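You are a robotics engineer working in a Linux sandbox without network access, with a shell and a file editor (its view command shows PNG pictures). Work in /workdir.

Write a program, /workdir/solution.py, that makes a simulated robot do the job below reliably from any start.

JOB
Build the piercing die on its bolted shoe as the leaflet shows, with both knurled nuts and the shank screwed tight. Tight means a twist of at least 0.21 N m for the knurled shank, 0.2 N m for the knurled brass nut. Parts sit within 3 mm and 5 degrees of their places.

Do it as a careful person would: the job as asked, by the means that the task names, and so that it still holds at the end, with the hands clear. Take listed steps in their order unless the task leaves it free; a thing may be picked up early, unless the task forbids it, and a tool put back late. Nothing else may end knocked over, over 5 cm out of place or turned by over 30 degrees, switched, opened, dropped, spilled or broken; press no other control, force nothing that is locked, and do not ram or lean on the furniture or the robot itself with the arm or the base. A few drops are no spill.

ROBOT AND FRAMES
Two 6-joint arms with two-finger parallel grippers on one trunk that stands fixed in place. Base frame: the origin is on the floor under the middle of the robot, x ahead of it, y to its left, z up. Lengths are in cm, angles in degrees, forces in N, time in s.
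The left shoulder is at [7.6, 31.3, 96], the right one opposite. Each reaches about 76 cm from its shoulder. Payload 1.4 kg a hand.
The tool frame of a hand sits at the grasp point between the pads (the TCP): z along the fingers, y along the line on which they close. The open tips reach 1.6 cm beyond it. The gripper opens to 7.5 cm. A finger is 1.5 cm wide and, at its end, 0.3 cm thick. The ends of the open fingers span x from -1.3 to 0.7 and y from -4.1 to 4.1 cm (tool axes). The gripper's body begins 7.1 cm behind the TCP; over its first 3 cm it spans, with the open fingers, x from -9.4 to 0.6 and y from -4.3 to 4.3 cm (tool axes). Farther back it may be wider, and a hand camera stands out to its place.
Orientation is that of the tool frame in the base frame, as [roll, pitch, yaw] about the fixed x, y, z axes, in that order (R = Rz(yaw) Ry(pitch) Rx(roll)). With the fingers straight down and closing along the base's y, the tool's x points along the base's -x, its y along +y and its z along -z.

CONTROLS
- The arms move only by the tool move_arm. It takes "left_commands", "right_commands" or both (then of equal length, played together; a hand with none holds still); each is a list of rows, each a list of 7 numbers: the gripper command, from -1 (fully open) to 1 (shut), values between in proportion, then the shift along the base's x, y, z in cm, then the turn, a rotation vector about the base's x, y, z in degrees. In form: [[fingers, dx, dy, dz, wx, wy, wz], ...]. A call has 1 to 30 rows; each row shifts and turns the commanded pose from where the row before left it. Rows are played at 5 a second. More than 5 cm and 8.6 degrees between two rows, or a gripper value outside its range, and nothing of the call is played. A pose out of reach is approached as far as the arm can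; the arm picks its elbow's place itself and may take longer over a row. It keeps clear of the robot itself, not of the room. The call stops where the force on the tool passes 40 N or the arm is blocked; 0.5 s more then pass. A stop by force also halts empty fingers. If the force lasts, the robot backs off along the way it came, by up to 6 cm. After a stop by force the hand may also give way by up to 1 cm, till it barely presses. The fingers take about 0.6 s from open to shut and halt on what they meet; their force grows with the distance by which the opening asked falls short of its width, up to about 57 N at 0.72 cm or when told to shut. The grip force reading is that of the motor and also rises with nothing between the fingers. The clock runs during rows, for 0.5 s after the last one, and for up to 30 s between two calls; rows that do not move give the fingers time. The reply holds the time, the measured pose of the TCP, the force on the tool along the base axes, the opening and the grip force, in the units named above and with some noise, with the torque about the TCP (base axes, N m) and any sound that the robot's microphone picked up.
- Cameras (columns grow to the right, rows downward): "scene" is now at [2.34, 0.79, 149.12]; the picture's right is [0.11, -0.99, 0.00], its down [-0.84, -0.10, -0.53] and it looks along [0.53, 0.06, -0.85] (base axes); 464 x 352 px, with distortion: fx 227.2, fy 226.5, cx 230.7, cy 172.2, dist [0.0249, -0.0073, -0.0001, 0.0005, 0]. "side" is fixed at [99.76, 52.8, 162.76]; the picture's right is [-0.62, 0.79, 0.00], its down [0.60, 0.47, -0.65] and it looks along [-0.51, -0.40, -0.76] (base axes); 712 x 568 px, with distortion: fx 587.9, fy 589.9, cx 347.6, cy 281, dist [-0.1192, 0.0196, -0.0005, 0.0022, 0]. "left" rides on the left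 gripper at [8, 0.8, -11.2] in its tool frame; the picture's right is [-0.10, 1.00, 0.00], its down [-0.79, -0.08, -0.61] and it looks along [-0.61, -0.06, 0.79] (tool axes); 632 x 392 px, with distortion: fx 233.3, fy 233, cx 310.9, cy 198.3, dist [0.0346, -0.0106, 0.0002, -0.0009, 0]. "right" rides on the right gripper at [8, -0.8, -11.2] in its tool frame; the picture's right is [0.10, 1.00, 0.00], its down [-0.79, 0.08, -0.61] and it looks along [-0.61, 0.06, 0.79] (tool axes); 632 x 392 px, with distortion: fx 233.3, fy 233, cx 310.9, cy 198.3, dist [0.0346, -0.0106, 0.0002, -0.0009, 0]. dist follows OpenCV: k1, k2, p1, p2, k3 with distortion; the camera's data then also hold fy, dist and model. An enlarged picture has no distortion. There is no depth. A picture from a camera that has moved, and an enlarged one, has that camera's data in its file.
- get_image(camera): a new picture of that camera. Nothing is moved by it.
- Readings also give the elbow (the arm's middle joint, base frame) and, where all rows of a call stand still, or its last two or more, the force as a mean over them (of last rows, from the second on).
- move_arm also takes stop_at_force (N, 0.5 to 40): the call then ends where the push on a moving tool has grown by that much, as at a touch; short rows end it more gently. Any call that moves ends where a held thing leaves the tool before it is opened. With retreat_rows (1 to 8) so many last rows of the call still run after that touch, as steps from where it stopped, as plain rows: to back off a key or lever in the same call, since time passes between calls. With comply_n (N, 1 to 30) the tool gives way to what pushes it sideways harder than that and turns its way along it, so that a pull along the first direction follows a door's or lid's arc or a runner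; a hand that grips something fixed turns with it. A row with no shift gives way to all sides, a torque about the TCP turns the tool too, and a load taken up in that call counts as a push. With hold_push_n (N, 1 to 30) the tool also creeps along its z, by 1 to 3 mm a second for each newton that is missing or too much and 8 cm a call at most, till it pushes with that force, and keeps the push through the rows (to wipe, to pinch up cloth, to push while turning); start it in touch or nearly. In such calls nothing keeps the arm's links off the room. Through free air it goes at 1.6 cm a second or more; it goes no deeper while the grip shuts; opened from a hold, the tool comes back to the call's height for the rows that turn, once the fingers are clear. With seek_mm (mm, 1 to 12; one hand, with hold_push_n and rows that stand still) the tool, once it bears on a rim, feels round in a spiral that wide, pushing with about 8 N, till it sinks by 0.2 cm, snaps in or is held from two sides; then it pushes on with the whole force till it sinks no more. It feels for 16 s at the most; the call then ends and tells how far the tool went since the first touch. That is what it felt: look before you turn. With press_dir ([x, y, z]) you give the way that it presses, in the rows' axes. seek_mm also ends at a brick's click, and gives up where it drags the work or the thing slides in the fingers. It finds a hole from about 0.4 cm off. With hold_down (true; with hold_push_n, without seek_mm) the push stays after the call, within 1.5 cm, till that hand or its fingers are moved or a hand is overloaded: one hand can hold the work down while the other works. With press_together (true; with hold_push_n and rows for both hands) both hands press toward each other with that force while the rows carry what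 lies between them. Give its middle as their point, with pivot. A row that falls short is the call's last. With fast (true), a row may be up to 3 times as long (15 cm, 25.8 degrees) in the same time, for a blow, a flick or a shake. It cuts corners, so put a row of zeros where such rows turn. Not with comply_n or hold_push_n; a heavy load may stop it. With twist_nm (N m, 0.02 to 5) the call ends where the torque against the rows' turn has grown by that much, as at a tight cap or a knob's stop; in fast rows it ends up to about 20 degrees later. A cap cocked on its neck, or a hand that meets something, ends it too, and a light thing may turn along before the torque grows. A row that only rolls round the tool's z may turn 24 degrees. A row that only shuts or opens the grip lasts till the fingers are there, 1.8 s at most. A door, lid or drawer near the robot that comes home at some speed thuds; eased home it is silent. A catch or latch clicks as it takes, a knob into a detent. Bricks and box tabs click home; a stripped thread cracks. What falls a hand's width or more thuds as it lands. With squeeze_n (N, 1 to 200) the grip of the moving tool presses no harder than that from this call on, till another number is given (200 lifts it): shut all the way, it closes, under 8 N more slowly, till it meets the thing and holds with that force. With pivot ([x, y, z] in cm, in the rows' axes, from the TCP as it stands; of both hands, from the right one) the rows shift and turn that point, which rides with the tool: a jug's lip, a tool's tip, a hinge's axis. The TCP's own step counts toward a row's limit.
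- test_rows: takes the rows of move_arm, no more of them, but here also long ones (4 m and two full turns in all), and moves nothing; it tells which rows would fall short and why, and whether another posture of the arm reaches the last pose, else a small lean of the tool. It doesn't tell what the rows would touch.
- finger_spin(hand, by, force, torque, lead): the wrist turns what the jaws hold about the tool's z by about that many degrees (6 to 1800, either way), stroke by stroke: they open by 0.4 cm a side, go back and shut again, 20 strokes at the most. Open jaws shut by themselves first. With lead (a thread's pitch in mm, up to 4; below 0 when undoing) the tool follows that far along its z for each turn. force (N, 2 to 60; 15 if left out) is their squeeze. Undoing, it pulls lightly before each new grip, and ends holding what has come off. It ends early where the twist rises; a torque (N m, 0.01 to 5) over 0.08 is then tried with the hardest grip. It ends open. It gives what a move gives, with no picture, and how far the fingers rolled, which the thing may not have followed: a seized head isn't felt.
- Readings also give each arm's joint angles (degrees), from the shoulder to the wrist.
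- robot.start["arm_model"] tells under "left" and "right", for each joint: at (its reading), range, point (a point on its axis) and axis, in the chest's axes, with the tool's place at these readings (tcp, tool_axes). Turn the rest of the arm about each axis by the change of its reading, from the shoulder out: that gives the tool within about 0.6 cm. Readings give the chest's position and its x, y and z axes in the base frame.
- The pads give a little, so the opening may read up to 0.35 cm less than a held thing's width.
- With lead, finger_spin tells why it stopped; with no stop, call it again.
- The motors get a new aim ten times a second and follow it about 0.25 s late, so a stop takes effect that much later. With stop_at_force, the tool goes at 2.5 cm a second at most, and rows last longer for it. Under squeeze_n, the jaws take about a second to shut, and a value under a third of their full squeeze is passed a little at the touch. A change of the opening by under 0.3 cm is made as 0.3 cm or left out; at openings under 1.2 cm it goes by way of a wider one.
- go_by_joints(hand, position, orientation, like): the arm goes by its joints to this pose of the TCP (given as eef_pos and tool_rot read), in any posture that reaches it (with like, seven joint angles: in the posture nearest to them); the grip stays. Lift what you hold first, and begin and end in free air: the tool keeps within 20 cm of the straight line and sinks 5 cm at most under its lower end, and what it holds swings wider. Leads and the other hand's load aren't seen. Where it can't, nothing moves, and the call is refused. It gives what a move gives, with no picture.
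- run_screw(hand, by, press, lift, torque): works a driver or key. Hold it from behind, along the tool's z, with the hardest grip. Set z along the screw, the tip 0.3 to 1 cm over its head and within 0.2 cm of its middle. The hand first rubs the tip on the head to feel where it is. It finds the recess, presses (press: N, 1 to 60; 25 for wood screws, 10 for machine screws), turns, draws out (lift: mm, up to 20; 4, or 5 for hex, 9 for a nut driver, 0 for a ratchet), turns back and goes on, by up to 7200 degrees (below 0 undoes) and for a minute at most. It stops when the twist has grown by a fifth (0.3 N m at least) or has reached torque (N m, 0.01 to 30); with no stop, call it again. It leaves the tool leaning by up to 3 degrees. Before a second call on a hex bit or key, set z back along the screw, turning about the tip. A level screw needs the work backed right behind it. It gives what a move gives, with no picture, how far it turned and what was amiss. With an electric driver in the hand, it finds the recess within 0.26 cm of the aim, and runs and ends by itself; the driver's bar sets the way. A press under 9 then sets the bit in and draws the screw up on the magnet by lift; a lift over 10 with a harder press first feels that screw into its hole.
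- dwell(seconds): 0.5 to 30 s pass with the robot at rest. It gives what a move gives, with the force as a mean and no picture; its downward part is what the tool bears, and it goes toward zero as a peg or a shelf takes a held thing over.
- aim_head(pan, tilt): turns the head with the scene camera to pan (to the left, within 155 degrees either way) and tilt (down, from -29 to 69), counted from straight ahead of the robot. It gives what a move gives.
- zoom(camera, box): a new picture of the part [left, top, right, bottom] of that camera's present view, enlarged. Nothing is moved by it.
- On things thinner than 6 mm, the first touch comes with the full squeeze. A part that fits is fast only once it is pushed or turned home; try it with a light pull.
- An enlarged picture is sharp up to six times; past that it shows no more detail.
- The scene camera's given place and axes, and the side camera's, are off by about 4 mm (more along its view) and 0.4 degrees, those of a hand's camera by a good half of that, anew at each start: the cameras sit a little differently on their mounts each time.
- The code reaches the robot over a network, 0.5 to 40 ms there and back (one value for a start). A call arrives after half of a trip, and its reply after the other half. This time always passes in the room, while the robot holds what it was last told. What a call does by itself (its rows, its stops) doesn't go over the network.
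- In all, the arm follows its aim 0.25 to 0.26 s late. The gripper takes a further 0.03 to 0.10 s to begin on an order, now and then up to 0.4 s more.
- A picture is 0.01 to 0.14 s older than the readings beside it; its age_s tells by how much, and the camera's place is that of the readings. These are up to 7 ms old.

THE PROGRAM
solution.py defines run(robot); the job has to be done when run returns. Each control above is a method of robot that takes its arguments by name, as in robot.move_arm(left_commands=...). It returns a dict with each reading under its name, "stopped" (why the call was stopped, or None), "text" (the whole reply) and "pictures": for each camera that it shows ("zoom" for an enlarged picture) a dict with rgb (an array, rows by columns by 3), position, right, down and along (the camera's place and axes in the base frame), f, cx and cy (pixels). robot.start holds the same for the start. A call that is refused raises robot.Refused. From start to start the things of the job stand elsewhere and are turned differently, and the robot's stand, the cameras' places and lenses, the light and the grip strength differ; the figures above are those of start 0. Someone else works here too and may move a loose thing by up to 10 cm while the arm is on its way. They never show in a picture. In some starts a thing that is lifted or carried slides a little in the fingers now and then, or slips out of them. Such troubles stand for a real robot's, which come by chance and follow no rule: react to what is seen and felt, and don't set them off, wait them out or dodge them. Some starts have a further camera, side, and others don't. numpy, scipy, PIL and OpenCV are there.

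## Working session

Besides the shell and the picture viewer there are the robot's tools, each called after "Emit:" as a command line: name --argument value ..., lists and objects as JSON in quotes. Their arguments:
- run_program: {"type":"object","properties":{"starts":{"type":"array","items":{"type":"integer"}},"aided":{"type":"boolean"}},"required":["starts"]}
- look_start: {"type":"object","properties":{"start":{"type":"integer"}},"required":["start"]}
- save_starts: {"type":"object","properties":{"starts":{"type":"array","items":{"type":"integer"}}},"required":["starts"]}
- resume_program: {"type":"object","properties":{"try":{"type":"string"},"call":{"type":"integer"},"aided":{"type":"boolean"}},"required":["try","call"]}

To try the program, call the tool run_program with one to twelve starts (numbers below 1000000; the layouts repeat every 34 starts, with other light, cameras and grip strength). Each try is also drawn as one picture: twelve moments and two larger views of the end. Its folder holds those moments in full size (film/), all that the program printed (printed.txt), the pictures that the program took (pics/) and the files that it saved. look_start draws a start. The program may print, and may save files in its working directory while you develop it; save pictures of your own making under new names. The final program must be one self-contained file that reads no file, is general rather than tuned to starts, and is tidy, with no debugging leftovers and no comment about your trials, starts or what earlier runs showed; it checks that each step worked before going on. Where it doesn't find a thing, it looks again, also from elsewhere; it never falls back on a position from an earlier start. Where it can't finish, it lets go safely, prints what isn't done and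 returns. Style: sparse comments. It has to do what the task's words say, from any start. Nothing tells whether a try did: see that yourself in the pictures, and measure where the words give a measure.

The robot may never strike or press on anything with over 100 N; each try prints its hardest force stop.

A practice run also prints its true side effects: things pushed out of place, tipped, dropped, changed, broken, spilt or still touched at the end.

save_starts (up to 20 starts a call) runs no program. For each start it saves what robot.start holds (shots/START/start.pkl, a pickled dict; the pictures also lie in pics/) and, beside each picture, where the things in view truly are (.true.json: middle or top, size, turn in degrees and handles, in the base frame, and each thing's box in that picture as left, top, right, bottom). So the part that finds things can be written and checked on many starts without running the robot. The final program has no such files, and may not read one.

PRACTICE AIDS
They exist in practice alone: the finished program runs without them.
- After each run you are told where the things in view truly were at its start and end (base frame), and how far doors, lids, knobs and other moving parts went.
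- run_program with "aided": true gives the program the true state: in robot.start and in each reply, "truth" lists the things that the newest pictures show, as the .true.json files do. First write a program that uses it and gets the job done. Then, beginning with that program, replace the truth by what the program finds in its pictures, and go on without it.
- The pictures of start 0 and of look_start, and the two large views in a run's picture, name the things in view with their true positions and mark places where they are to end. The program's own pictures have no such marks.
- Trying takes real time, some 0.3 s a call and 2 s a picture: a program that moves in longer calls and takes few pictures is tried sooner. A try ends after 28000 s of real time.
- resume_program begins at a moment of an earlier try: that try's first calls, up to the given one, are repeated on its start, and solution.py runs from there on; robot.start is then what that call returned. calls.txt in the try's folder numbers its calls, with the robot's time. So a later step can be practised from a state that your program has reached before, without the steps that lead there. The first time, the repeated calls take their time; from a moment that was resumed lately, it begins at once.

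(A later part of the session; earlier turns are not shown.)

```bash
cd /workdir; cat src/g_job.py
```

```text
# ---------------------------------------------------------------- the job

def strictness(along, about, R=np.eye(3)):
    """Weights for a miss of pose, from what may be left along (cm) and about (degrees) the axes R."""
    return np.kron(np.eye(2), R.T) / np.r_[along, about][:, None]


def level_axes(pose):
    """Level axes whose y is the line on which the fingers close."""
    return turn(Z * (heading(pose[:3, 1]) - 90))


class Bench:
    """What is known to be on the table, and the ways of finding out."""

    def __init__(self, robot):
        self.robot = robot
        self.arms = [Arm(robot, 'left'), Arm(robot, 'right')]
        self.shoe = self.corners = None
        # A pending part is on its seat, but not yet known to be home. Ghosts are finds that a closer look refuted.
        self.fixtures, self.loose, self.built, self.pending, self.ghosts = [], [], {}, None, []
        self.favour, self.mishap, self.finished = np.zeros(3), None, False

    @property
    def assembly(self):
        return [self.shoe, *self.built.values()]

    def things(self, without=None):
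        return [b for b in [*self.assembly, self.pending, *self.fixtures, *self.loose] if b and b is not without]

    def room(self, without=None):
        return Room(self.things(without), self.favour)

    def near(self, body, distance=14):
        return [b for b in self.things(body) if norm(b.middle - body.middle) < b.shape.radius + distance]

    def missing(self):
        wanted = [seat.shape for seat in SEATS if seat not in self.built]
        for body in filter(None, [*self.loose, self.pending]):
            wanted.remove(body.shape)
        return wanted

    def seat_pose(self, seat, like=None):
        pose = self.shoe.pose @ frame((seat.x, 0, seat.z))
        return pose if like is None else min(equivalents(seat.shape, pose), key=lambda T: abs(T - like).sum())

    def guided(self, seat, z, like):
        """The pose of a part that its guide holds at a level over the shoe's foot, turned like the given pose."""
        guides = [b for b in self.assembly if b.shape is seat.guide]
        if not seat.shape.round and len(guides) == 2:
            a, b = (apply(g.pose, (0, 0, z + TABLE - g.position[2])) for g in guides)
            place, yaw = (a + b) / 2, heading(a - b)
        else:
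            place = apply(self.shoe.pose, (seat.x, 0, z))
            guide = min(guides, key=lambda g: norm(g.position - place))
            if guide is not self.shoe:
                own = next(s for s, body in self.built.items() if body is guide)
                place = apply(guide.pose @ inv(self.seat_pose(own, guide.pose)), place)
            yaw = heading(guide.pose[:3, 0])
        turned = heading(like[:3, 0])
        return flat(*place[:2], TABLE + z, turned if seat.shape.round else turned + wrap(yaw - turned, 180))

    # ------------------------------------------------------------ getting about

    def travel(self, arm, goal, opening=None):
        for other in self.arms:
            if other is not arm and not self.park(other):
                raise Trouble('the other arm is in the way')
        room, widest = self.room(), max(arm.opening, opening or 0)
        for _ in range(2):
            corners = route(room, arm, goal, widest)
            if opening is not None:
                if room.clearance(arm.pose[None], widest)[0] < 5:
                    arm.follow(arm.sweep(corners[:2]))
                    corners = [arm.q, *corners[2:]]
                arm.set_opening(opening)
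            if arm.follow(arm.sweep(corners)) or abs(arm.q - goal).max() < 3:
                return
            if arm.reply['stopped']:
                break
        raise Trouble('the arm was stopped on its way')

    def hover(self, arm, pose, height, opening=None):
        self.travel(arm, lifted(arm, arm.joints_for(pose), pose[2, 3] + height), opening)

    def park(self, arm):
        for _ in range(3):
            if not arm.parked:
                arm.follow(arm.sweep(route(self.room(), arm, arm.home, arm.opening)))
        return arm.parked

    # ------------------------------------------------------------ looking over the table

    def prepare(self):
        for arm in self.arms:
            self.park(arm)
            arm.find_fingers()
            note('mount', arm.mount[:3, 3])  # dev
        for pan, tilt in ((0, 57), (10, 52), (-10, 61)):
            overview = take_overview(self.robot, pan, tilt)
            self.corners, leaflet = overview.corners, overview.leaflet()
            known = [leaflet] if leaflet else []
            known += find_parts(overview, known, [SHOE, RACK] + [seat.shape for seat in SEATS])
            trace('survey', overview, known)  # dev
            self.fixtures = [b for b in known if b.shape in (LEAFLET, RACK)]
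            self.loose = [b for b in known if b.shape.grip]
            self.shoe = next((Body(SHOE, b.pose) for b in known if b.shape is SHOE), None)
            if self.shoe and not self.missing():
                break
        if not self.shoe:
            raise Trouble('the shoe was not found')
        self.loose += find_parts(overview, self.things(), self.missing(), True)
        for arm in self.arms:
            with suppress(Trouble):
                self.get_bearings(arm)

    def get_bearings(self, arm):
        """Learns how an arm's readings err, from views of the shoe."""
        for joints in viewpoints(self.room(), arm, self.shoe.middle, (24, 28, 32)):
            self.travel(arm, joints, WIDEST)
            view = arm.picture(self.shoe.points(200), 4)
            hand = arm.hand(view)
            score = lock_on(view, self.assembly, [hand], hand)
            refine([view], self.assembly, [hand], (2, 1.5), hand)
            note('bearings %s %.2f' % (arm.name, score), offset(hand), np.sqrt(np.diag(hand.give)))  # dev
            trace('bearings', view, self.assembly, hand)  # dev
            if score > .5:
                arm.learn(hand)

    def survey(self):
        """Looks over the table again, for what has moved or fallen."""
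        for arm in self.arms:
            self.park(arm)
        overview = take_overview(self.robot)
        self.loose = [body for body in self.loose if overview.confirms(body, self.near(body))]
        note('survey for', [s.name for s in self.missing()])  # dev
        self.loose += find_parts(overview, self.things(), self.missing(), True, self.ghosts)
        trace('survey', overview, self.things())  # dev

    def look_around(self, shape, first):
        """Seeks a part with the hands' cameras, outward from a place."""
        grid = [np.array([x, y, TABLE]) for x in (32, 47, 62) for y in self.shoe.position[1] + np.arange(-48, 49, 24)]
        for place in [first * (1, 1, 0) + TABLE * Z] + sorted(grid, key=lambda p: norm(p - first)):
            arm = min(self.arms, key=lambda arm: norm(place - base_of(arm.side)))
            for joints in viewpoints(self.room(), arm, place, (34, 40), 14)[1:2]:
                self.travel(arm, joints, WIDEST)
                view = arm.picture(place[None], 10)
                hand = arm.hand(view)
                if lock_on(view, [Body(b.shape, b.pose) for b in self.things() if b.shape is not LEAFLET], [hand], hand) < .4:
                    hand.move_to(arm.pose)
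                overview = Overview([view])
                overview.keep_to(self.corners)
                self.loose += find_parts(overview, self.things(), [s for s in self.missing() if s is shape], True)
                trace('around', view, self.things())  # dev
            if shape not in self.missing():
                return

    # ------------------------------------------------------------ looking closely

    def fit_loose(self, arm, view, body, pose, stray):
        """Fits a loose part from a pose, and the hand with it. Returns how well, the part's pose and the hand."""
        trial, lying = Body(body.shape, pose), is_lying(pose)
        perched = trial.points(300)[:, 2].min() > TABLE + .25
        lean = 1.5 if body.shape in (PILLAR, PUNCH) and not lying else 3 if perched and lying else .7 if perched else .2
        spin = 0 if body.shape.round and not lying else 1 + 10 * stray
        trial.loosen(leeway((stray, stray, .04 + .3 * stray * (perched and lying)), (lean, lean, spin)))
        view.pose = arm.pose @ arm.mount
        hand = arm.hand(view)
        others = [hand, *self.near(body)]
        score = lock_on(view, [trial], others, hand)
        refine([view], [trial], others, (2, 1.5), hand)
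        note('  look %s %.2f' % (body.name, score), 'body', offset(trial), 'hand', offset(hand))  # dev
        trace('look', view, [trial], *others)  # dev
        return score, trial.pose, hand

    def look_at(self, arm, body, stray):
        """Finds a loose part in a new picture. Returns how it has to be moved, or None if it lies otherwise than was planned."""
        view, start = arm.picture(body.points(200), .8 + 3 * stray), body.pose
        fits = [self.fit_loose(arm, view, body, start, stray)]
        if fits[0][0] < .65:
            view.pose = arm.pose @ arm.mount
            levels = {TABLE, round(body.points(300)[:, 2].min(), 1)}
            rests = [shifted(rest, (*(body.middle - apply(rest, body.shape.middle))[:2], z))
                     for rests in rests_of(body.shape, True) for rest in rests for z in levels]
            fits += [self.fit_loose(arm, view, body, pose, .2) for pose in likeliest(view, body.shape, rests, 6)]
        score, pose, hand = max(fits, key=lambda fit: fit[0] + .08 * (fit is fits[0]))
        if score < .45:
            self.loose.remove(body)
            self.ghosts.append(body)
            raise Trouble(f'the {body.name} is not where it was')
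        arm.learn(hand)
        body.pose = pose
        change = difference(start, pose, body.shape.middle)
        return pose @ inv(start) if norm(change[:3]) < 1.5 and norm(change[3:]) < 15 else None

    def look_in_hand(self, arm, view, others):
        held = arm.held
        pivot, R = apply(inv(held.pose), arm.pose[:3, 3] + arm.pose[:3, 2]), level_axes(arm.pose)
        fits, start = [], held.pose
        for slip in (1, 3, 7):
            held.pose = start
            spin = 0 if held.shape.round and not is_lying(start) else slip * (1.5 if held.shape is HOLDER else .7)
            held.loosen(leeway((.12 * slip, .06, .12 * slip), (.7, 1.2 * slip, spin), R), pivot)
            fits.append((lock_on(view, [held], others) - .01 * slip, held.pose))
            if fits[-1][0] > .7:
                break
        score, held.pose = max(fits, key=lambda fit: fit[0])
        held.expected = held.expected if len(fits) == 1 else held.pose
        if score < .42:
            trace('lost', view, [held], *others)  # dev
            held.pose = start
            raise Trouble(f'the {held.name} was not seen in the hand')
        return score

    def locate_hand(self, arm, views, others):
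        """Fits the hand against the assembly, with more leeway if need be."""
        for seat, body in self.built.items():
            stray, lean, spin = {PILLAR: (.05, 1.2, 0), HOLDER: (.13, .2, 1.2)}.get(body.shape, (.05, .2, 0 if body.shape.round else .4))
            body.loosen(leeway((stray, stray, .02), (lean, lean, spin)), 1.2 * Z)
            body.expected = self.guided(seat, seat.z, body.pose) if body.shape.round else self.seat_pose(seat, body.pose)
            body.riders = [b for b in self.assembly if body.shape is HOLDER and b.shape in AFLOAT]
        before = [body.pose for body in self.assembly]
        for extra in (0, 1):
            hand = arm.hand(*views)
            hand.give = hand.give + extra * leeway(.4, .8)
            score = lock_on(views[-1], self.assembly, [hand, *others], hand)
            if score > (.4 if extra else .6):
                return hand
            note('  poor lock %.2f' % score)  # dev
            trace('poor', views[-1], self.assembly, hand, *others)  # dev
            hand.move_to(arm.pose)
            for body, pose in zip(self.assembly, before):
                body.pose = pose
        raise Trouble('the assembly was not recognised')

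    def look_at_seat(self, arm, seat):
        """Fits the held part and the hand against the assembly."""
        held = arm.held
        P = held.points(300)
        mouth = apply(self.shoe.pose, (seat.x, 0, seat.entry))
        views = [arm.picture(np.vstack([P, mouth]), .6)] if held.shape.round else []
        around = self.shoe.points(400)
        views.append(arm.picture(np.vstack([P, around[norm((around - mouth)[:, :2]) < (7 if held.shape.round else 12)]]), .8))
        own = self.look_in_hand(arm, views[0], [arm.hand(), *self.assembly])
        hand = self.locate_hand(arm, views, [held])
        refine(views, [held, *self.assembly], [hand], (4, 3, 2, 1.5), hand)
        note('  seat look %.2f %.2f %.2f' % (own, agreement(views[0], [held], [hand, *self.assembly]), agreement(views[-1], self.assembly, [hand, held])), 'held', offset(held), 'hand', offset(hand))  # dev
        for view in views: trace('seat', view, [held, *self.assembly], hand)  # dev
        arm.in_hand = inv(hand.pose) @ held.pose
        arm.learn(hand)

    def look_at_assembly(self, arm):
        view = arm.picture(np.vstack([body.points(200) for body in self.assembly if body.shape in (SHOE, HOLDER)]), .8)
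        others = [self.pending] if self.pending else []
        hand = self.locate_hand(arm, [view], others)
        refine([view], self.assembly, [hand, *others], (3, 2, 1.5), hand)
        trace('assembly', view, self.assembly, hand, *others)  # dev
        arm.learn(hand)

    def inspect(self):
        """Looks at the whole assembly from the robot's side."""
        middle = self.shoe.middle + 5 * Z
        for arm in sorted(self.arms, key=lambda arm: arm.parked):
            stands = viewpoints(self.room(), arm, middle, (22, 26, 30))
            if stands:
                self.travel(arm, min(stands, key=lambda q: abs(arm.pose_at(q)[:3, 0] @ self.shoe.pose[:3, 0])))
                return self.look_at_assembly(arm)
        raise Trouble('the assembly cannot be looked at')

    def measure(self, arm, seat, heights, enough):
        """How far above its seat the pending part is, sought about some heights; None if it is not seen there."""
        body, start, fits = self.pending, self.pending.pose, []
        home, around = self.guided(seat, seat.z, start), self.shoe.points(400)
        P = apply(home, body.shape.skin[:200])
        view = arm.picture(np.vstack([P, P + max(heights) * Z, around[norm((around - body.position)[:, :2]) < 5]]), .8)
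        body.pose = shifted(home, heights[0] * Z)
        hand = self.locate_hand(arm, [view], [body])
        home = self.guided(seat, seat.z, start)
        for height in heights:
            body.pose = shifted(home, height * Z)
            body.loosen(leeway((.06, .06, .4), (1, 1, 0 if body.shape.round else .5)))
            score = lock_on(view, [body], [hand, *self.assembly])
            miss = difference(home, body.pose, body.shape.middle)
            fits.append((score * (miss[2] > -.3 and norm(miss[:2]) < .3), body.pose, body.expected))
            if fits[-1][0] > .8:
                break
        score, body.pose, body.expected = max(fits, key=lambda fit: fit[0])
        refine([view], [body, *self.assembly], [hand], (3, 2, 1.5), hand)
        note('  check %s %.2f' % (body.name, score), difference(home, body.pose), 'hand', offset(hand))  # dev
        trace('check', view, [body, *self.assembly], hand)  # dev
        arm.learn(hand)
        if score < enough:
            body.pose = start
            return None
        rim = P if not body.shape.round else apply(home, np.zeros((1, 3)))
        return (apply(body.pose @ inv(home), rim) - rim)[:, 2].max()

    def check(self, seat):
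        """How far above its seat the pending part is. Looks from other sides if need be."""
        place = self.seat_pose(seat)[:3, 3]
        heights = [0, *np.arange(min(self.pending.position[2] - place[2], seat.entry - seat.z), .3, -1.5), seat.entry - seat.z - .3]
        stands = [(arm, None) for arm in self.arms if norm(arm.pose[:2, 3] - place[:2]) < 8]
        arm = min(self.arms, key=lambda arm: norm(place - base_of(arm.side)))
        stands += [(arm, joints) for joints in viewpoints(self.room(), arm, self.pending.middle, (20, 24, 28), 30)]
        for arm, joints in stands:
            if joints is not None:
                self.travel(arm, joints, WIDEST)
            with suppress(Trouble):
                height = self.measure(arm, seat, heights, .55)
                if height is not None:
                    return height
        self.pending = None
        raise Trouble(f'the {seat.shape.name} is not at its seat')
```

```bash
cd /workdir; cat src/a_geom.py src/b_parts.py
```

```text
from collections import namedtuple
from contextlib import suppress
from functools import cached_property, lru_cache, partial

import cv2
import numpy as np
from scipy.linalg import block_diag
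from scipy.spatial.transform import Rotation

X, Y, Z = np.eye(3)
TABLE = 74.0


# ---------------------------------------------------------------- frames

def turn(vec):
    return cv2.Rodrigues(np.radians(np.asarray(vec, float)))[0]


def turn_of(R):
    return Rotation.from_matrix(R).as_rotvec(degrees=True)


def frame(p=(0, 0, 0), R=None):
    T = np.eye(4)
    T[:3, 3] = p
    if R is not None:
        T[:3, :3] = R
    return T


def hinge(axis, degrees):
    """Frames turned about x, y or z (0, 1, 2) by an angle or an array of them."""
    a, i, j = np.radians(degrees), (axis + 1) % 3, (axis + 2) % 3
    T = np.tile(np.eye(4), np.shape(a) + (1, 1))
    T[..., i, i] = T[..., j, j] = np.cos(a)
    T[..., j, i], T[..., i, j] = np.sin(a), -np.sin(a)
    return T


def inv(T):
    return np.linalg.inv(T)


def apply(T, P):
    return np.asarray(P) @ T[:3, :3].T + T[:3, 3]


def flat(x, y, z, yaw=0.0):
    return frame((x, y, z), turn(Z * yaw))


def shifted(T, d):
    return frame(d) @ T


def nudged(T, d, about):
    """T shifted by d[:3] and turned by d[3:] about a point."""
    R = turn(d[3:])
    return frame(about + R @ (T[:3, 3] - about) + d[:3], R @ T[:3, :3])


def difference(A, B, point=np.zeros(3)):
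    """The shift of a point of a frame, and the turn, that lead from pose A to pose B."""
    return np.r_[apply(B, point) - apply(A, point), turn_of(B[:3, :3] @ A[:3, :3].T)]


def heading(v):
    return np.degrees(np.arctan2(v[1], v[0]))


def angle(a, b):
    return np.degrees(np.arctan2(norm(np.cross(a, b)), np.dot(a, b)))


def norm(v):
    return np.linalg.norm(v, axis=-1)


def unit(v):
    return v / (norm(v)[..., None] + 1e-12)


def wrap(a, period=360.0):
    return (a + period / 2) % period - period / 2


def swing(a, b):
    """The smallest turn that takes direction a to direction b."""
    return turn(unit(np.cross(a, b)) * angle(a, b))


# ---------------------------------------------------------------- solids

def segment(a, b, step):
    a, b = np.asarray(a, float), np.asarray(b, float)
    n = max(2, int(norm(b - a) / step))
    return a + np.outer((np.arange(n) + .5) / n, b - a), np.tile(unit(b - a), (n, 1))


def circle(x, y, z, r, step):
    n = max(12, int(2 * np.pi * r / step))
    a = (np.arange(n) + .5) * 2 * np.pi / n
    return np.c_[x + r * np.cos(a), y + r * np.sin(a), np.full(n, z)], np.c_[-np.sin(a), np.cos(a), np.zeros(n)]


class Round:
    """A turned solid along z, given by (z, radius) corners of its outside and of its bore."""

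    def __init__(self, outside, bore=(), x=0.0, y=0.0, rims=None):
        self.outside, self.bore = np.array(outside, float), np.array(bore, float)
        self.x, self.y = x, y
        self.rims = list(outside) + list(bore) if rims is None else rims
        r = self.outside[:, 1].max()
        self.low = np.array([x - r, y - r, self.outside[0, 0]])
        self.high = np.array([x + r, y + r, self.outside[-1, 0]])

    def distance(self, P):
        r, z = np.hypot(P[..., 0] - self.x, P[..., 1] - self.y), P[..., 2]
        out = r - np.interp(z, *self.outside.T)
        if len(self.bore):
            out = np.maximum(out, np.interp(z, *self.bore.T) - r)
        up = np.maximum(self.low[2] - z, z - self.high[2])
        return np.where((out > 0) & (up > 0), np.hypot(out, up), np.maximum(out, up))

    def edges(self, eye, step):
        found = [circle(self.x, self.y, z, r, step) for z, r in self.rims]
        dx, dy = eye[0] - self.x, eye[1] - self.y
        for (z0, r), (z1, r1) in zip(self.outside, self.outside[1:]):
            if abs(r - r1) < 1e-6 and z1 - z0 > .25 and np.hypot(dx, dy) > 1.2 * r:
                for side in (1, -1):
                    a = np.arctan2(dy, dx) + side * np.arccos(r / np.hypot(dx, dy))
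                    x, y = self.x + r * np.cos(a), self.y + r * np.sin(a)
                    found.append(segment((x, y, z0), (x, y, z1), step))
        return found


class Slab:
    """A box with upright holes, given as (x, radius), along its middle line."""

    def __init__(self, length, width, z0, z1, holes=(), x=0.0):
        self.low = np.array([x - length / 2, -width / 2, z0])
        self.high = np.array([x + length / 2, width / 2, z1])
        self.holes = holes

    def distance(self, P):
        d = np.maximum(self.low - P, P - self.high)
        out = norm(np.maximum(d, 0)) + np.minimum(d.max(-1), 0)
        for x, r in self.holes:
            out = np.maximum(out, r - np.hypot(P[..., 0] - x, P[..., 1]))
        return out

    def edges(self, eye, step):
        (x0, y0, z0), (x1, y1, z1) = self.low, self.high
        ring = [(x0, y0), (x1, y0), (x1, y1), (x0, y1)]
        found = []
        for a, b in zip(ring, ring[1:] + ring[:1]):
            found += [segment((*a, z), (*b, z), 1.5 * step) for z in (z0, z1)]
            found.append(segment((*a, z0), (*a, z1), 1.5 * step))
        return found + [circle(x, 0, z1, r, step) for x, r in self.holes]


def crosses(solid, A, B, margin, samples=24):
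    """Which of the lines from the points A to the point B pass through a solid."""
    D = B - A
    D = np.where(np.abs(D) < 1e-9, 1e-9, D)
    t0, t1 = (solid.low - max(margin, 0) - A) / D, (solid.high + max(margin, 0) - A) / D
    near, far = np.maximum(np.minimum(t0, t1).max(1), 0), np.minimum(np.maximum(t0, t1).min(1), 1)
    hit = far > near
    if hit.any():
        t = near[hit, None] + (far - near)[hit, None] * ((np.arange(samples) + .5) / samples) ** 1.5
        hit[hit] = solid.distance(A[hit, None] + t[..., None] * D[hit, None]).min(1) < margin
    return hit


class Finger:
    """One finger in the tool frame: a wedge whose inner face lies half the opening from the middle."""

    def __init__(self, side, opening):
        self.side, self.half = side, opening / 2
        ys = side * self.half, side * (self.half + 3.2)
        self.low, self.high = np.array([-9.6, min(ys), -7.3]), np.array([.65, max(ys), 1.6])

    @staticmethod
    def back(z):
        return np.interp(z, (-5.6, -4.2, 1.6), (-9.6, -5.9, -.6))

    @staticmethod
    def thickness(z):
        return np.interp(z, (-6, -1.3, 1.6), (3.1, .76, .22))

    def distance(self, P):
        x, u, z = P[..., 0], self.side * P[..., 1] - self.half, P[..., 2]
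        return np.max([x - .65, .74 * (self.back(z) - x), -u, .92 * (u - self.thickness(z)), z - 1.6, -7.3 - z], 0)


class Lines:
    """Edges without a body."""

    def __init__(self, lines):
        self.lines = np.array(lines)
        self.low, self.high = self.lines.min((0, 1)), self.lines.max((0, 1))

    def distance(self, P):
        return np.ones(P.shape[:-1])

    def edges(self, eye, step):
        return [segment(a, b, step) for a, b in self.lines]


class Shape:
    def __init__(self, name, solids, tint=None, grip=None, weight=0.0):
        self.name, self.solids, self.tint, self.grip, self.weight = name, solids, tint, grip, weight
        self.low = np.min([s.low for s in solids], 0)
        self.high = np.max([s.high for s in solids], 0)
        self.middle, self.radius = (self.low + self.high) / 2, norm(self.high - self.low) / 2
        self.round = len(solids) == 1 and isinstance(solids[0], Round)

    def distance(self, P):
        return np.min([s.distance(P) for s in self.solids], 0)

    @cached_property
    def filling(self):
        axes = (np.linspace(a, b, int((b - a) / .15) + 2) for a, b in zip(self.low, self.high))
        P = np.stack(np.meshgrid(*axes), -1).reshape(-1, 3)
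        return P[self.distance(P) < .03]

    @cached_property
    def centre(self):
        return self.filling.mean(0)

    @cached_property
    def skin(self):
        return np.random.default_rng(0).permutation(self.filling[self.distance(self.filling) > -.12])

    @cached_property
    def lying(self):
        """The pose in which a turned part rests on its side, top end toward x."""
        corners = self.solids[0].outside - (self.centre[2], 0)
        leans = np.radians(np.arange(-25, 25.1, .5))
        heights = (np.outer(np.cos(leans), corners[:, 1]) + np.outer(np.sin(leans), corners[:, 0])).max(1)
        R = turn(Y * (90 + np.degrees(leans[heights.argmin()])))
        return frame(Z * heights.min() - R @ Z * self.centre[2], R)


def leeway(shift, turns, R=np.eye(3)):
    """Covariance of a pose from its spreads along (cm) and about (degrees) the axes R."""
    A = np.kron(np.eye(2), R) * np.maximum(np.r_[shift * np.ones(3), turns * np.ones(3)], 1e-3)
    return A @ A.T


class Body:
    """A shape at a pose. Once loosened, a fit may move it about its pivot, and its riders with it."""

    def __init__(self, shape, pose, riders=()):
        self.shape, self.pose, self.riders = shape, pose, riders
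        self.give = self.expected = self.pivot = self.spread = None

    def loosen(self, give, pivot=None):
        self.give, self.expected = give, self.pose
        self.pivot = self.shape.middle if pivot is None else pivot
        return self

    def move_to(self, pose):
        move, self.pose = pose @ inv(self.pose), pose
        for rider in self.riders:
            rider.pose = move @ rider.pose
            if getattr(rider, 'expected', None) is not None:
                rider.expected = move @ rider.expected

    @property
    def name(self):
        return self.shape.name

    @property
    def position(self):
        return self.pose[:3, 3]

    @property
    def axis(self):
        return self.pose[:3, 2]

    @property
    def middle(self):
        return apply(self.pose, self.shape.middle)

    def points(self, count=None):
        return apply(self.pose, self.shape.skin[:count])

    def distance(self, P):
        return self.shape.distance(apply(inv(self.pose), P))

    def edges(self, eye, step):
        eye = apply(inv(self.pose), eye)
        P, D = (np.vstack(v) for v in zip(*(e for s in self.shape.solids for e in s.edges(eye, step))))
        seen = ~np.any([crosses(s, P, eye, -.015) for s in self.shape.solids], 0)
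        return P[seen], D[seen]

    def hides(self, P, eye, margin):
        way = unit(P - eye)
        near = norm(np.cross(self.middle - eye, way)) < self.shape.radius + .2
        if near.any():
            back = inv(self.pose)
            P, eye = apply(back, P[near]), apply(back, eye)
            near[near] = np.any([crosses(s, P, eye, margin) for s in self.shape.solids], 0)
        return near


# ---------------------------------------------------------------- the kit

def tube(radius, height, bore, bevel=0.0, sink=0.0):
    return Round(bevelled(radius, 0, height, bevel), bevelled(bore, 0, height, -sink))


def bevelled(radius, z0, z1, bevel):
    ends = [(z0, radius - bevel), (z0 + abs(bevel), radius), (z1 - abs(bevel), radius), (z1, radius - bevel)]
    return ends if bevel else ends[1:3]


def pairs(*holes):
    return [(side * x, r) for x, r in holes for side in (1, -1)]


def stud(x, radius, z0, z1):
    top = [(z1 - .11, radius), (z1, radius - .11)]
    return Round([(z0, radius)] + top, x=x, rims=top)


# Where a part is held: its width there, the stretch of its axis with that width, and the height of the finger tips;
# and where it is pressed: the opening of the fingers, and the height of the face that their tips bear on.
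Grip = namedtuple('Grip', 'width low high tip straddle face')

SHOE = Shape('shoe', [Slab(22, 8.38, 0, 2.39, pairs((8.5, .815)))]
             + [Slab(2.6, 5.95, 0, .85, x=x) for x in (12.3, -12.3)]
             + [stud(x, .39, 2.39, 7.39) for x in (4, -4)]
             + [Round([(.85, .72), (1.4, .72)], x=x, y=y, rims=[(1.4, .62)]) for x in (12.35, -12.35) for y in (1.6, -1.6)], 'grey')
RACK_HOLES = [(-8.6, .91), (-3.6, .91), (.9, .5), (4.9, .5), (8.7, .38)]
RACK = Shape('rack', [Slab(21.9, 4.8, 0, 2.83, RACK_HOLES)], 'beech')
LEAFLET = Shape('leaflet', [Slab(42, .5, 0, 31)], 'grey')

BLOCK = Shape('block', [Slab(10.4, 4.6, 0, 1.6, pairs((4, .435), (1.6, .822)) + [(0, .325)])],
              'grey', Grip(4.6, 0, 1.6, .3, 2.6, 1.6), 5.2)
STRIPPER = Shape('stripper', [Slab(10.4, 4.6, 0, .8, pairs((4, .44), (1.6, .48)))], 'gold', Grip(4.6, 0, .8, .15, 2.6, .8), 2)
HOLDER = Shape('holder', [Slab(21.6, 4.6, 0, 1.4, pairs((8.5, 1.24), (1.6, .425))), stud(0, .5, 1.4, 4.4)],
               'red', Grip(1, 1.4, 4.3, 1.8, 2.6, 1.4), 6)
BUTTON = Shape('button', [tube(.8, 1.6, .433, .104)], 'grey', Grip(1.6, .1, 1.5, .85, 0, 1.6))
PIN = Shape('pin', [Round([(0, .22), (.085, .305), (1.2, .305), (1.21, .6), (1.946, .6), (2.1, .446)])],
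            'grey', Grip(1.2, 1.2, 1.95, 1.2, 0, 2.1))
SPACER = Shape('spacer', [tube(1.1, 1, .433, .05, .05)], 'green', Grip(2.2, 0, 1, .2, 1.5, 1))
NUT = Shape('nut', [tube(1.192, 1.2, .432, 0, .083)], 'gold', Grip(2.4, 0, 1.2, .3, 1.6, 1.2))
PILLAR = Shape('pillar', [Round(bevelled(.8, 0, 10.8, .16))], 'grey', Grip(1.6, .15, 10.65, 8.2, 0, 10.8), 1.7)
SPRING = Shape('spring', [tube(1.595, 5.2, .911)], 'blue', Grip(3.2, 0, 5.2, 3, 2.4, 5.2), 1)
BUSH = Shape('bush', [Round(bevelled(1.7, 0, .8, .05) + [(.81, 1.2), (2.257, 1.2), (2.4, 1.057)], bevelled(.836, 0, 2.4, -.05))],
             'gold', Grip(2.4, .8, 2.25, 1.25, 2.8, .8), .7)
PUNCH = Shape('punch', [Round([(0, .4), (4.49, .4), (4.5, .65), (5.24, .65), (5.3, .59)])], 'grey', Grip(1.3, 4.5, 5.25, 4.35, 0, 5.3))
DISC = Shape('disc', [tube(2.6, .8, .55)], 'grey', Grip(5.2, 0, .8, .15, 2.6, .8), 1.3)
SHANK = Shape('shank', [Round([(0, 1.57), (1.19, 1.57), (1.2, 1.25), (4.2, 1.25), (4.4, 1.05)], [(0, .55), (1.6, .55), (1.61, -2)],
                              rims=[(0, 1.57), (0, .55), (1.19, 1.57), (1.2, 1.25), (4.2, 1.25), (4.4, 1.05)])],
              'grey', Grip(2.5, 1.2, 4.2, 2, 0, 4.4), 1.6)

# Colours as (log red/green, log green/blue) against the table's wood, and how far they may stray.
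TINTS = dict(red=(.9, -.13, .45), gold=(.15, .85, .55), green=(-.75, .13, .4), blue=(-.5, -.8, .3),
             grey=(-.2, -.36, .26), beech=(.11, .05, .07), wood=(0, 0, .1))

REVERSIBLE = (BUTTON, SPACER, NUT, PILLAR, SPRING, DISC)
UNSTEADY = (PIN, PILLAR, PUNCH)
THREADED = (NUT, SHANK)
AFLOAT = (PILLAR, SPRING, BUSH, PUNCH, DISC, SHANK)

# Where each part goes on the shoe: its x and z there, the part that guides it in, the level at which that begins,
# and how far above its seat the fingers have to let it go.
Seat = namedtuple('Seat', 'shape x z guide entry drop')
SEATS = [Seat(shape, x, *rest) for shape, xs, *rest in (
    (BLOCK, (0,), 2.39, SHOE, 7.39, 0),
    (BUTTON, (-1.6, 1.6), 2.39, BLOCK, 3.99, .9),
    (PIN, (0,), 2.79, BLOCK, 3.99, .2),
    (SPACER, (-4, 4), 3.99, SHOE, 7.39, 0),
    (STRIPPER, (0,), 4.99, SHOE, 7.39, 0),
    (NUT, (-4, 4), 5.79, SHOE, 7.39, .8),
    (PILLAR, (-8.5, 8.5), .4, SHOE, 2.39, 0),
    (SPRING, (-8.5, 8.5), 2.39, PILLAR, 11.2, 0),
    (BUSH, (-8.5, 8.5), 7.59, PILLAR, 11.2, 0),
    (HOLDER, (0,), 8.39, BUSH, 9.99, 0),
    (PUNCH, (-1.6, 1.6), 5.29, HOLDER, 9.79, .3),
    (DISC, (0,), 10.59, HOLDER, 12.79, 0),
    (SHANK, (0,), 11.39, HOLDER, 12.79, .95)) for x in xs]
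HOLDER_SEAT = next(seat for seat in SEATS if seat.shape is HOLDER)

# The upright faces of the holder: the outward way, the point that counts, and the points at which it may be pushed.
Face = namedtuple('Face', 'out mark points')
FACES = [Face(side * Y, 8.5 * end * X, np.outer([9.8, 6], end * X) + 2.3 * side * Y) for end in (1, -1) for side in (1, -1)]
FACES += [Face(end * X, 0 * X, 10.8 * end * X[None]) for end in (1, -1)]
```

```bash
cd /workdir; cat src/c_fit.py; cat /tmp/h2.py; cat tools/lib.py; cat src/x_try.py src/dev_main.py
```

```text
# ---------------------------------------------------------------- fitting models to pictures

class View:
    """An undistorted picture and the pose of its camera."""

    def __init__(self, pic):
        self.f, self.centre = pic['f'], np.array([pic['cx'], pic['cy']])
        rgb = np.ascontiguousarray(pic['rgb'])
        if pic.get('dist') is not None:
            lens = np.array([[self.f, 0, pic['cx']], [0, pic.get('fy', self.f), pic['cy']], [0, 0, 1]])
            square = np.array([[self.f, 0, pic['cx']], [0, self.f, pic['cy']], [0, 0, 1]])
            rgb = cv2.undistort(rgb, lens, np.array(pic['dist'], float), None, square)
        u, _, v = np.linalg.svd(np.c_[pic['right'], pic['down'], pic['along']])
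        self.pose = frame(pic['position'], u @ v)
        self.rgb = rgb
        self.size = np.array(rgb.shape[1::-1])
        soft = cv2.GaussianBlur(rgb.astype(np.float32), (0, 0), .8)
        self.tones = cv2.transform(soft, np.array([[.33, .34, .33], [.75, -.75, 0], [.4, .4, -.8]]))
        rows = self.tones[::4]
        grain = np.median((norm(np.diff(rows, axis=1)) / (rows[:, 1:, 0] + 25))[rows[:, 1:, 0] > 0])
        self.faint = max(.012, 1.6 * grain)

    @property
    def eye(self):
        return self.pose[:3, 3]

    def project(self, P):
        C = apply(inv(self.pose), P)
        return C[..., :2] / np.maximum(C[..., 2:], 1e-3) * self.f + self.centre

    def ray(self, uv):
        uv = (np.asarray(uv, float) - self.centre) / self.f
        return np.concatenate([uv, np.ones(uv.shape[:-1] + (1,))], -1) @ self.pose[:3, :3].T

    def on_level(self, uv, z):
        d = self.ray(uv)
        return self.eye + d * ((z - self.eye[2]) / np.minimum(d[..., 2:], -1e-3))

    def inside(self, uv, margin=3):
        return np.all((uv > margin) & (uv < self.size - 1 - margin), -1)

    def normals(self, P, D):
        along = unit(self.project(P + .01 * D) - self.project(P))
        return np.c_[-along[:, 1], along[:, 0]]

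    @cached_property
    def edges(self):
        """Edge direction at doubled angle, saturated in contrast."""
        gx, gy = (cv2.Sobel(self.tones, -1, *d) for d in ((1, 0), (0, 1)))
        scale = (8 * (self.tones[..., 0] + 25)) ** 2
        xx, yy, xy = (np.einsum('ijk,ijk->ij', a, b) / scale for a, b in ((gx, gx), (gy, gy), (gx, gy)))
        around = cv2.GaussianBlur(xx + yy, (0, 0), 2.5)
        return np.dstack([xx - yy, 2 * xy]) / (.5 * (xx + yy) + around + np.float32(1.5 * self.faint) ** 2)[..., None]

    def nearest_edges(self, uv, n, reach):
        step = .5 if reach <= 4 else 1.0
        offsets = np.arange(-reach - 2 * step, reach + 2.1 * step, step)
        line = uv[:, None] + offsets[:, None] * n[:, None]
        along = 1.3 * np.c_[-n[:, 1], n[:, 0]][:, None]
        tones = sum(sample(self.tones, line + k * along) for k in (-1, 0, 1)) / 3
        slope = norm(tones[:, 2:] - tones[:, :-2]) / (2 * step)
        a, b, c = slope[:, :-2], slope[:, 1:-1], slope[:, 2:]
        contrast = b / (tones[:, 2:-2, 0] + 25)
        place = offsets[2:-2] + step * .5 * (a - c) / np.minimum(a - 2 * b + c, -1e-6)
        clear = contrast ** 2 / (contrast ** 2 + (2 * self.faint) ** 2)
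        merit = ((b >= a) & (b > c) & (contrast > self.faint)) * clear * np.exp(-(place / reach) ** 2 * 1.5)
        rows, best = np.arange(len(uv)), merit.argmax(1)
        found = merit[rows, best] > 0
        return np.where(found, place[rows, best], 0), found * clear[rows, best]


def sample(image, uv):
    shape = uv.shape[:-1]
    uv = uv.reshape(-1, 2).astype(np.float32)
    rows = np.zeros((len(uv) // 512 + 1, 512, 2), np.float32)
    rows.reshape(-1, 2)[:len(uv)] = uv
    got = cv2.remap(image, rows, None, cv2.INTER_LINEAR, borderMode=cv2.BORDER_REPLICATE)
    return got.reshape(len(rows) * 512, -1)[:len(uv)].reshape(shape + image.shape[2:])


def support(field, uv, n):
    """How well the edges of a picture run along model points with normals n, point by point."""
    both = sample(field, uv)
    return both[..., 0] * (n[:, 0] ** 2 - n[:, 1] ** 2) + both[..., 1] * 2 * n[:, 0] * n[:, 1]


def outline(view, body, others=(), spacing=4.0):
    """Points (body frame) on those edges of a body that a view shows, and the edges' directions."""
    step = spacing * norm(body.middle - view.eye) / view.f
    P, D = body.edges(view.eye, step)
    W = apply(body.pose, P)
    keep = view.inside(view.project(W)) & ((W - view.eye) @ view.pose[:3, 2] > 2)
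    P, D, W = P[keep], D[keep], W[keep]
    for other in others:
        if other is not body and len(P):
            keep = ~other.hides(W, view.eye, .1 if other.name == 'hand' else -.015)
            P, D, W = P[keep], D[keep], W[keep]
    return P, D


def drawn(view, body, P, D, pose=None):
    pose = body.pose if pose is None else pose
    W = apply(pose, P)
    return view.project(W), view.normals(W, D @ pose[:3, :3].T)


def match(view, body, others=()):
    """Mean edge support of a body as it is posed, and the number of points behind it."""
    P, D = outline(view, body, others, 2.5)
    if len(P) < 8:
        return 0.0, len(P)
    uv, n = drawn(view, body, P, D)
    return float(np.max([support(view.edges, uv + k * n, n) for k in (-.7, 0, .7)], 0).mean()), len(P)


def slide(field, uv, n, reach, blur):
    """Edge support for every shift of a drawn outline within reach (pixels)."""
    low = np.floor(uv.min(0)).astype(int) - int(2 * blur)
    size = np.ceil(uv.max(0)).astype(int) - low + 1 + int(2 * blur)
    at = np.rint(uv - low).astype(int)
    stencil = np.zeros((size[1], size[0], 2), np.float32)
    np.add.at(stencil, (at[:, 1], at[:, 0]), np.c_[n[:, 0] ** 2 - n[:, 1] ** 2, 2 * n[:, 0] * n[:, 1]] / len(uv))
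    move = np.float32([[1, 0, reach - low[0]], [0, 1, reach - low[1]]])
    window = cv2.warpAffine(field, move, tuple(int(s) for s in size + 2 * reach), flags=cv2.INTER_NEAREST)
    return cv2.matchTemplate(window, cv2.GaussianBlur(stencil, (0, 0), blur), cv2.TM_CCORR)


def peak(score):
    _, best, _, at = cv2.minMaxLoc(score)
    return best, np.array(at, float)


def likeliest(view, shape, poses, count, reach=2.5):
    """The few of many poses whose outlines fit a view best, each shifted level by up to so many cm to where it does."""
    scale, found = .4, []
    field = cv2.resize(view.edges, None, fx=scale, fy=scale, interpolation=cv2.INTER_AREA)
    for pose in poses:
        body = Body(shape, pose)
        P, D = outline(view, body)
        if len(P) > 15:
            uv, n = drawn(view, body, P, D)
            pixels = int(reach * scale * view.f / norm(body.middle - view.eye))
            score, at = peak(slide(field, (uv + .5) * scale - .5, n, pixels, 1.5))
            found.append((score, shifted(pose, view.on_level(view.project(body.middle) + (at - pixels) / scale, body.middle[2]) - body.middle)))
    return [pose for _, pose in sorted(found, key=lambda hit: -hit[0])[:count]]


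def offset(body):
    """Shift of the pivot and turn that have led a loosened body away from where it was expected."""
    return difference(body.expected, body.pose, body.pivot)


def sensitivity(view, W, n, body, movers):
    """How far points W of a body move in a picture, along n, for each shift and turn of the movers."""
    C = apply(inv(view.pose), W)
    pull = np.c_[n, -(n * C[:, :2]).sum(1) / C[:, 2]] * (view.f / C[:, 2:]) @ view.pose[:3, :3].T
    J = np.zeros((len(W), len(movers), 6))
    for k, mover in enumerate(movers):
        sign = int(mover is body or body in mover.riders) - int(view in mover.riders)
        if sign:
            J[:, k] = sign * np.c_[pull, np.radians(np.cross(W - apply(mover.pose, mover.pivot), pull))]
    return J.reshape(len(W), -1)


def advance(movers, step):
    for mover, d in zip(movers, step.reshape(-1, 6)):
        mover.move_to(nudged(mover.pose, d, apply(mover.pose, mover.pivot)))


def refine(views, bodies, others=(), reaches=(6, 4, 3, 2, 1.5, 1.5), hand=None):
    """Moves the loosened bodies, and the hand that the views ride on, till the bodies' edges lie on those of the views."""
    movers = [b for b in [*bodies, hand] if b is not None and b.give is not None]
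    prior = block_diag(*(np.linalg.inv(b.give) for b in movers))
    everything = [*bodies, *(o for o in others if o not in bodies)]
    for k, reach in enumerate(reaches):
        if k % 3 == 0:
            lines = [(v, b, *outline(v, b, everything)) for v in views for b in bodies]
        rows = [(np.zeros((1, len(prior))), [0.], [0.])]
        for view, body, P, D in lines:
            if len(P) >= 4:
                uv, n = drawn(view, body, P, D)
                miss, weight = view.nearest_edges(uv, n, reach)
                rows.append((sensitivity(view, apply(body.pose, P), n, body, movers), miss, weight / max(1, len(P) / 120)))
        J, miss, weight = (np.concatenate(v) for v in zip(*rows))
        back = -prior @ np.concatenate([offset(b) for b in movers])
        step, noise = np.zeros(len(prior)), max(.5, reach / 3)
        for _ in range(4):
            w = weight / (1 + ((miss - J @ step) / noise) ** 2) / (3 * noise) ** 2
            info = prior + J.T @ (J * w[:, None])
            step = np.linalg.solve(info, back + J.T @ (w * miss))
        advance(movers, step)
    spread = np.linalg.inv(info)
    for k, mover in enumerate(movers):
        mover.spread = spread[6 * k:6 * k + 6, 6 * k:6 * k + 6]


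def agreement(view, bodies, others):
    found = [match(view, b, [*bodies, *others]) for b in bodies]
    return sum(score * count for score, count in found) / max(sum(count for _, count in found), 40)


def lock_on(view, bodies, others=(), hand=None):
    """Searches a view over all the leeway of the bodies and the hand, fits there, and tells how well."""
    movers = [b for b in [*bodies, hand] if b is not None and b.give is not None]
    lines = [(b, *outline(view, b, [*bodies, *others])) for b in bodies]
    lines = [(*drawn(view, b, P, D), np.stack([sensitivity(view, apply(b.pose, P), np.tile(e, (len(P), 1)), b, movers)
                                               for e in np.eye(2)], 1)) for b, P, D in lines if len(P)]
    if sum(len(line[0]) for line in lines) < 15:
        return 0.0
    uv, n, G = (np.concatenate(v) for v in zip(*lines))
    give, mean = block_diag(*(b.give for b in movers)), G.mean(0)
    drift = mean @ give @ mean.T + np.eye(2)
    gain = give @ mean.T @ np.linalg.inv(drift)
    draws = np.random.default_rng(0).multivariate_normal(np.zeros(len(give)), give - gain @ mean @ give, 60, check_valid='ignore')
    draws[0] = 0
    warp = np.sqrt(np.mean(((G @ draws.T) * n[..., None]).sum(1) ** 2))
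    scale = float(np.clip(2 / warp, .25, .7))
    field = cv2.resize(view.edges, None, fx=scale, fy=scale, interpolation=cv2.INTER_AREA)
    reach = int(min(3.5 * np.sqrt(drift.diagonal().max()) + 4, 260) * scale)
    grid = np.stack(np.meshgrid(*[np.arange(-reach, reach + 1) / scale] * 2), -1)
    likely = np.exp(-((grid @ np.linalg.inv(drift)) * grid).sum(-1) / 40).astype(np.float32)
    peaks = []
    for draw in draws[:int(np.clip(8 * (warp * scale) ** 2, 4, 60))]:
        score, at = peak(slide(field, (uv + G @ draw + .5) * scale - .5, n, reach, 1.2) * likely)
        peaks.append((score, draw + gain @ (at - reach) / scale))
    things = movers + [rider for mover in movers for rider in mover.riders]

    def state():
        return [(thing, thing.pose, getattr(thing, 'expected', None)) for thing in things]

    def restore(saved):
        for thing, pose, expected in saved:
            thing.pose, thing.expected = pose, expected

    start, tried = state(), []
    for _, step in sorted(peaks, key=lambda p: -p[0])[:5] + [(0, 0 * draws[0])]:
        restore(start)
        advance(movers, step)
        refine([view], bodies, others, (12, 9, 7, 5, 3, 2) if scale < .4 else (6, 4, 3, 2), hand)
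        strain = sum(offset(b) @ np.linalg.solve(b.give, offset(b)) for b in movers if b is hand or len(movers) == 1)
        tried.append((agreement(view, bodies, others) - min(.004 * strain, .1), state()))
        if tried[-1][0] > .8:
            break
    score, best = max(tried, key=lambda t: t[0])
    restore(best)
    return score
exec(open('/workdir/tools/lib.py').read())
np.set_printoptions(precision=2,suppress=True,linewidth=200)
for run,n in [a.split(':') for a in sys.argv[1:]]:
    f=sorted(glob.glob('/workdir/runs/%s/tr/%04d_assembly*.pkl'%(run,int(n))))[0]
    for label,hp in (('tight',((.13,.13,.02),(.2,.2,1.2))),('wide',((.3,.3,.02),(.2,.2,4))),('roll',((.3,.3,.02),(.3,1.5,4))),('free',((.3,.3,.2),(1.5,1.5,4)))):
        v,bodies,others=load_trace(f)
        b=Bench.__new__(Bench);b.shoe=bodies[0];b.shoe.give=None;b.built=dict(zip(SEATS,bodies[1:]))
        hand=others[0];hand.riders=[v];hand.loosen(leeway(.3,1),np.zeros(3))
        for s,x in b.built.items():
            x.riders=[]
            if x.shape is HOLDER: x.loosen(leeway(*hp),.7*Z)
            elif x.shape is PILLAR: x.loosen(leeway((.03,.03,.02),(2,2,0)),1*Z)
            elif x.shape in AFLOAT: x.loosen(leeway((.3,.3,hp[0][2]),(1,1,0)))
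            else: x.loosen(leeway((.05,.05,.02),(.2,.2,.4)))
            x.expected=b.seat_pose(s,x.pose)
        refine([v],b.assembly,[hand],(3,3,2,2,1.5,1.5),hand)
        h=b.built[HOLDER_SEAT];d=lambda s,x,p:difference(b.seat_pose(s,x.pose),x.pose,p)
        print(run,label,'holder',d(HOLDER_SEAT,h,.7*Z),'sd',np.sqrt(np.diag(h.spread)),'ends',[apply(h.pose,e*8.5*X)[0].round(2)-apply(b.seat_pose(HOLDER_SEAT,h.pose),e*8.5*X)[0].round(2) for e in(1,-1)][::1 if h.pose[1,0]>0 else -1])
        print('       ',*['%s y%.0f %s'%(x.name,x.position[1],d(s,x,Z*(8.4 if x.shape is PILLAR else 1.2))[:3]) for s,x in b.built.items() if x.shape in(BUSH,PILLAR)],'hand',offset(hand))
import sys,time;sys.path.insert(0,'/workdir/tools')
from common import *
for _f in sorted(glob.glob('/workdir/src/[a-w]_*.py')): exec(compile(open(_f).read(),_f,'exec'))
def overlay(view,bodies,others=(),sc=1,labels=None):
    im=cv2.resize(view.rgb,None,fx=sc,fy=sc,interpolation=cv2.INTER_CUBIC) if sc!=1 else view.rgb.copy()
    for k,b in enumerate(bodies):
        P,_=outline(view,b,list(bodies)+list(others),3)
        for u,v in (view.project(apply(b.pose,P))+.5)*sc-.5 if len(P) else []:
            im[int(round(v)),int(round(u))]=(255,0,255) if b.give is not None else (0,255,255)
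        if labels: cv2.putText(im,labels[k],tuple(int(x) for x in view.project(b.middle)*sc+(12,-12)),0,.45,(255,255,255))
    return im
SH={s.name:s for s in (SHOE,RACK,LEAFLET,BLOCK,STRIPPER,HOLDER,BUTTON,PIN,SPACER,NUT,PILLAR,SPRING,BUSH,PUNCH,DISC,SHANK)}
def calib(items,make,D,names,reaches=(6,4,3,2,2,1.5,1.5),rest=None):
    """items: (view, body(loosened), others); make(D)->solids"""
    for reach in reaches:
        S=Shape('x',make(D));n=len(names);H=np.zeros((n,n));g=np.zeros(n)
        for v,b,oth in items:
            b.shape=S;refine([v],[b],oth,(reach,reach))
            step=2.5*norm(b.middle-v.eye)/v.f*1.00037
            eye=apply(inv(b.pose),v.eye)
            def pts(S): return [np.vstack(x) for x in zip(*[e for s in S for e in s.edges(eye,step)])]
            P,Dd=pts(S.solids);W=apply(b.pose,P)
            keep=~np.any([crosses(s,P,eye,-.015) for s in S.solids],0)&v.inside(v.project(W))
            for o in oth: keep&=~o.hides(W,v.eye,.1 if o.name=='hand' else -.015)
            uv,nn=drawn(v,b,P,Dd);miss,w=v.nearest_edges(uv,nn,reach);w=w*keep/(1+(miss/max(.5,reach/3))**2)/3
            J=[]
            for k in range(6):
                d=np.zeros(6);d[k]=1e-3
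                J.append(((v.project(apply(nudged(b.pose,d,apply(b.pose,b.pivot)),P))-uv)*nn).sum(1)/1e-3)
            for nm in names:
                d=dict(D);d[nm]+=1e-6;P2=pts(make(d))[0]
                J.append(((v.project(apply(b.pose,P2))-uv)*nn).sum(1)/1e-6 if P2.shape==P.shape else 0*miss)
            J=np.array(J).T;pr=np.linalg.inv(b.give);A=J.T@(J*w[:,None]);A[:6,:6]+=pr;r=J.T@(w*miss);r[:6]-=pr@offset(b)
            K=np.linalg.solve(A[:6,:6],A[:6,6:]);H+=A[6:,6:]-A[6:,:6]@K;g+=r[6:]-K.T@r[:6]
        d=np.linalg.solve(H+np.eye(n)*20,g)
        for nm,x in zip(names,d): D[nm]=float(D[nm]+x)
    sd=np.sqrt(np.diag(np.linalg.inv(H+np.eye(n))))
    print(len(items),' '.join('%s=%.3f(%.3f)'%(nm,D[nm],s) for nm,s in zip(names,sd)))
def nudge_to(v,b,others,reach,blur=1.5):
    P,Dd=outline(v,b,others,2.5)
    if len(P)<12: return 0
    uv,n=drawn(v,b,P,Dd);s,at=peak(slide(v.edges,uv,n,reach,blur))
    c=b.middle;b.pose=shifted(b.pose,v.on_level(v.project(c)+at-reach,c[2])-c);return s
def note(*a): print(*a)
def trace(*a): pass
def load_trace(path):
    d=pickle.load(open(path,'rb'));T=d['pose']
    v=View(dict(rgb=cv2.imdecode(d['png'],1),f=d['f'],cx=d['centre'][0],cy=d['centre'][1],position=T[:3,3],right=T[:3,0],down=T[:3,1],along=T[:3,2]))
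    def un(t):
        b=Body(hand_shape(t[5]) if t[0]=='hand' else SH[t[0]],t[1]);b.give,b.expected,b.pivot=t[2:5];return b
    return v,[un(t) for t in d['bodies']],[un(t) for t in d['others']]


_run = run
PATIENCE = 1900


def run(robot):
    robot = Counted(robot)
    job = resumed(robot)
    if not job:
        return _run(robot)
    try:
        job.build()
        job.free_hands()
    except Exception:
        traceback.print_exc(file=sys.stdout)


import os, sys, pickle, time, traceback
sys.stdout = open('log.txt', 'w', buffering=1)
np.set_printoptions(precision=2, suppress=True, linewidth=200)
DEV = dict(calls=0, t=0.0, n=0, pics=0)
SH = {s.name: s for s in (SHOE, RACK, LEAFLET, BLOCK, STRIPPER, HOLDER, BUTTON, PIN, SPACER, NUT, PILLAR, SPRING, BUSH, PUNCH, DISC, SHANK)}
os.makedirs('tr', exist_ok=True)
START = int(os.getcwd().split('start')[-1].split('_')[0])


def note(*a):
    print('%d %.0f' % (DEV['calls'], DEV['t']), *a)


def trace(tag, view, bodies, *others):
    im = view.rgb.copy()
    for b in bodies:
        P, _ = outline(view, b, [*bodies, *others], 5)
        for u, v in view.project(apply(b.pose, P)) if len(P) else []:
            im[int(round(v)), int(round(u))] = (255, 0, 255)
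    name = 'tr/%04d_%s' % (DEV['calls'], tag)
    while os.path.exists(name + '.jpg'): name += '_'
    cv2.imwrite(name + '.jpg', im[..., ::-1], [cv2.IMWRITE_JPEG_QUALITY, 92])
    pack = lambda b: (b.name, b.pose, b.give, b.expected, b.pivot, b.shape.solids[0].half * 2 if b.name == 'hand' else 0)
    pickle.dump(dict(png=cv2.imencode('.webp', view.rgb, [cv2.IMWRITE_WEBP_QUALITY, 97])[1], f=view.f, centre=view.centre, pose=view.pose,
                     bodies=[pack(b) for b in bodies], others=[pack(b) for b in others]), open(name + '.pkl', 'wb'))


class Counted:
    Refused = None

    def __init__(self, robot):
        self.robot, self.start, self.Refused = robot, robot.start, robot.Refused

    def __getattr__(self, name):
        def call(**kw):
            t0 = time.time()
            r = getattr(self.robot, name)(**kw)
            DEV.setdefault('real', {}).setdefault(name, []).append(time.time() - t0)
            DEV['calls'] += 1
            DEV['t'] = r.get('t', DEV['t'])
            if 't' in r:
                pickle.dump((name, kw, {k: v for k, v in r.items() if k not in ('pictures', 'arm_model')}), open('moves.pkl', 'ab'))
                DEV['last'] = {k: v for k, v in r.items() if k != 'pictures'}
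            if r.get('stopped') or 'out of reach' in r.get('text', '') or 'sound' in r.get('text', '').lower() or 'hear' in r.get('text', '').lower():
                note('   >>', name, r.get('stopped'), '|', ' / '.join(l for l in r['text'].split('\n') if not l.startswith(('left_', 'right_', 'chest', 'head', 't:')))[:500])
            return r
        return call


def checkpoint(job):
    import io
    class P(pickle.Pickler):
        def persistent_id(self, o):
            if isinstance(o, Shape) and o.name in SH: return ('shape', o.name)
            if isinstance(o, Seat): return ('seat', SEATS.index(o))
            if isinstance(o, Counted): return ('robot', '')
            if isinstance(o, type) and globals().get(o.__name__) is o and o.__module__ == Job.__module__: return ('class', o.__name__)
    os.makedirs('state', exist_ok=True)
    P(open('state/%d.pkl' % DEV['calls'], 'wb')).dump((job, dict(DEV)))
    note('checkpoint', {k: (len(v), round(sum(v))) for k, v in DEV.get('real', {}).items()}, 'cpu %.0f' % time.process_time())


def resumed(robot):
    if robot.start['t'] < .01:
        return None
    class U(pickle.Unpickler):
        def persistent_load(self, p):
            return {'shape': SH.get, 'seat': lambda k: SEATS[k], 'robot': lambda k: robot, 'class': globals().get}[p[0]](p[1])
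    job, dev = U(open(open('/workdir/resume.txt').read().strip(), 'rb')).load()
    DEV.update(dev)
    for arm in job.arms:
        note('resumed', robot.start['t'], dev['t'], robot.start.get(arm.name + '_eef_pos'), dev['last'][arm.name + '_eef_pos'])
    return job
```

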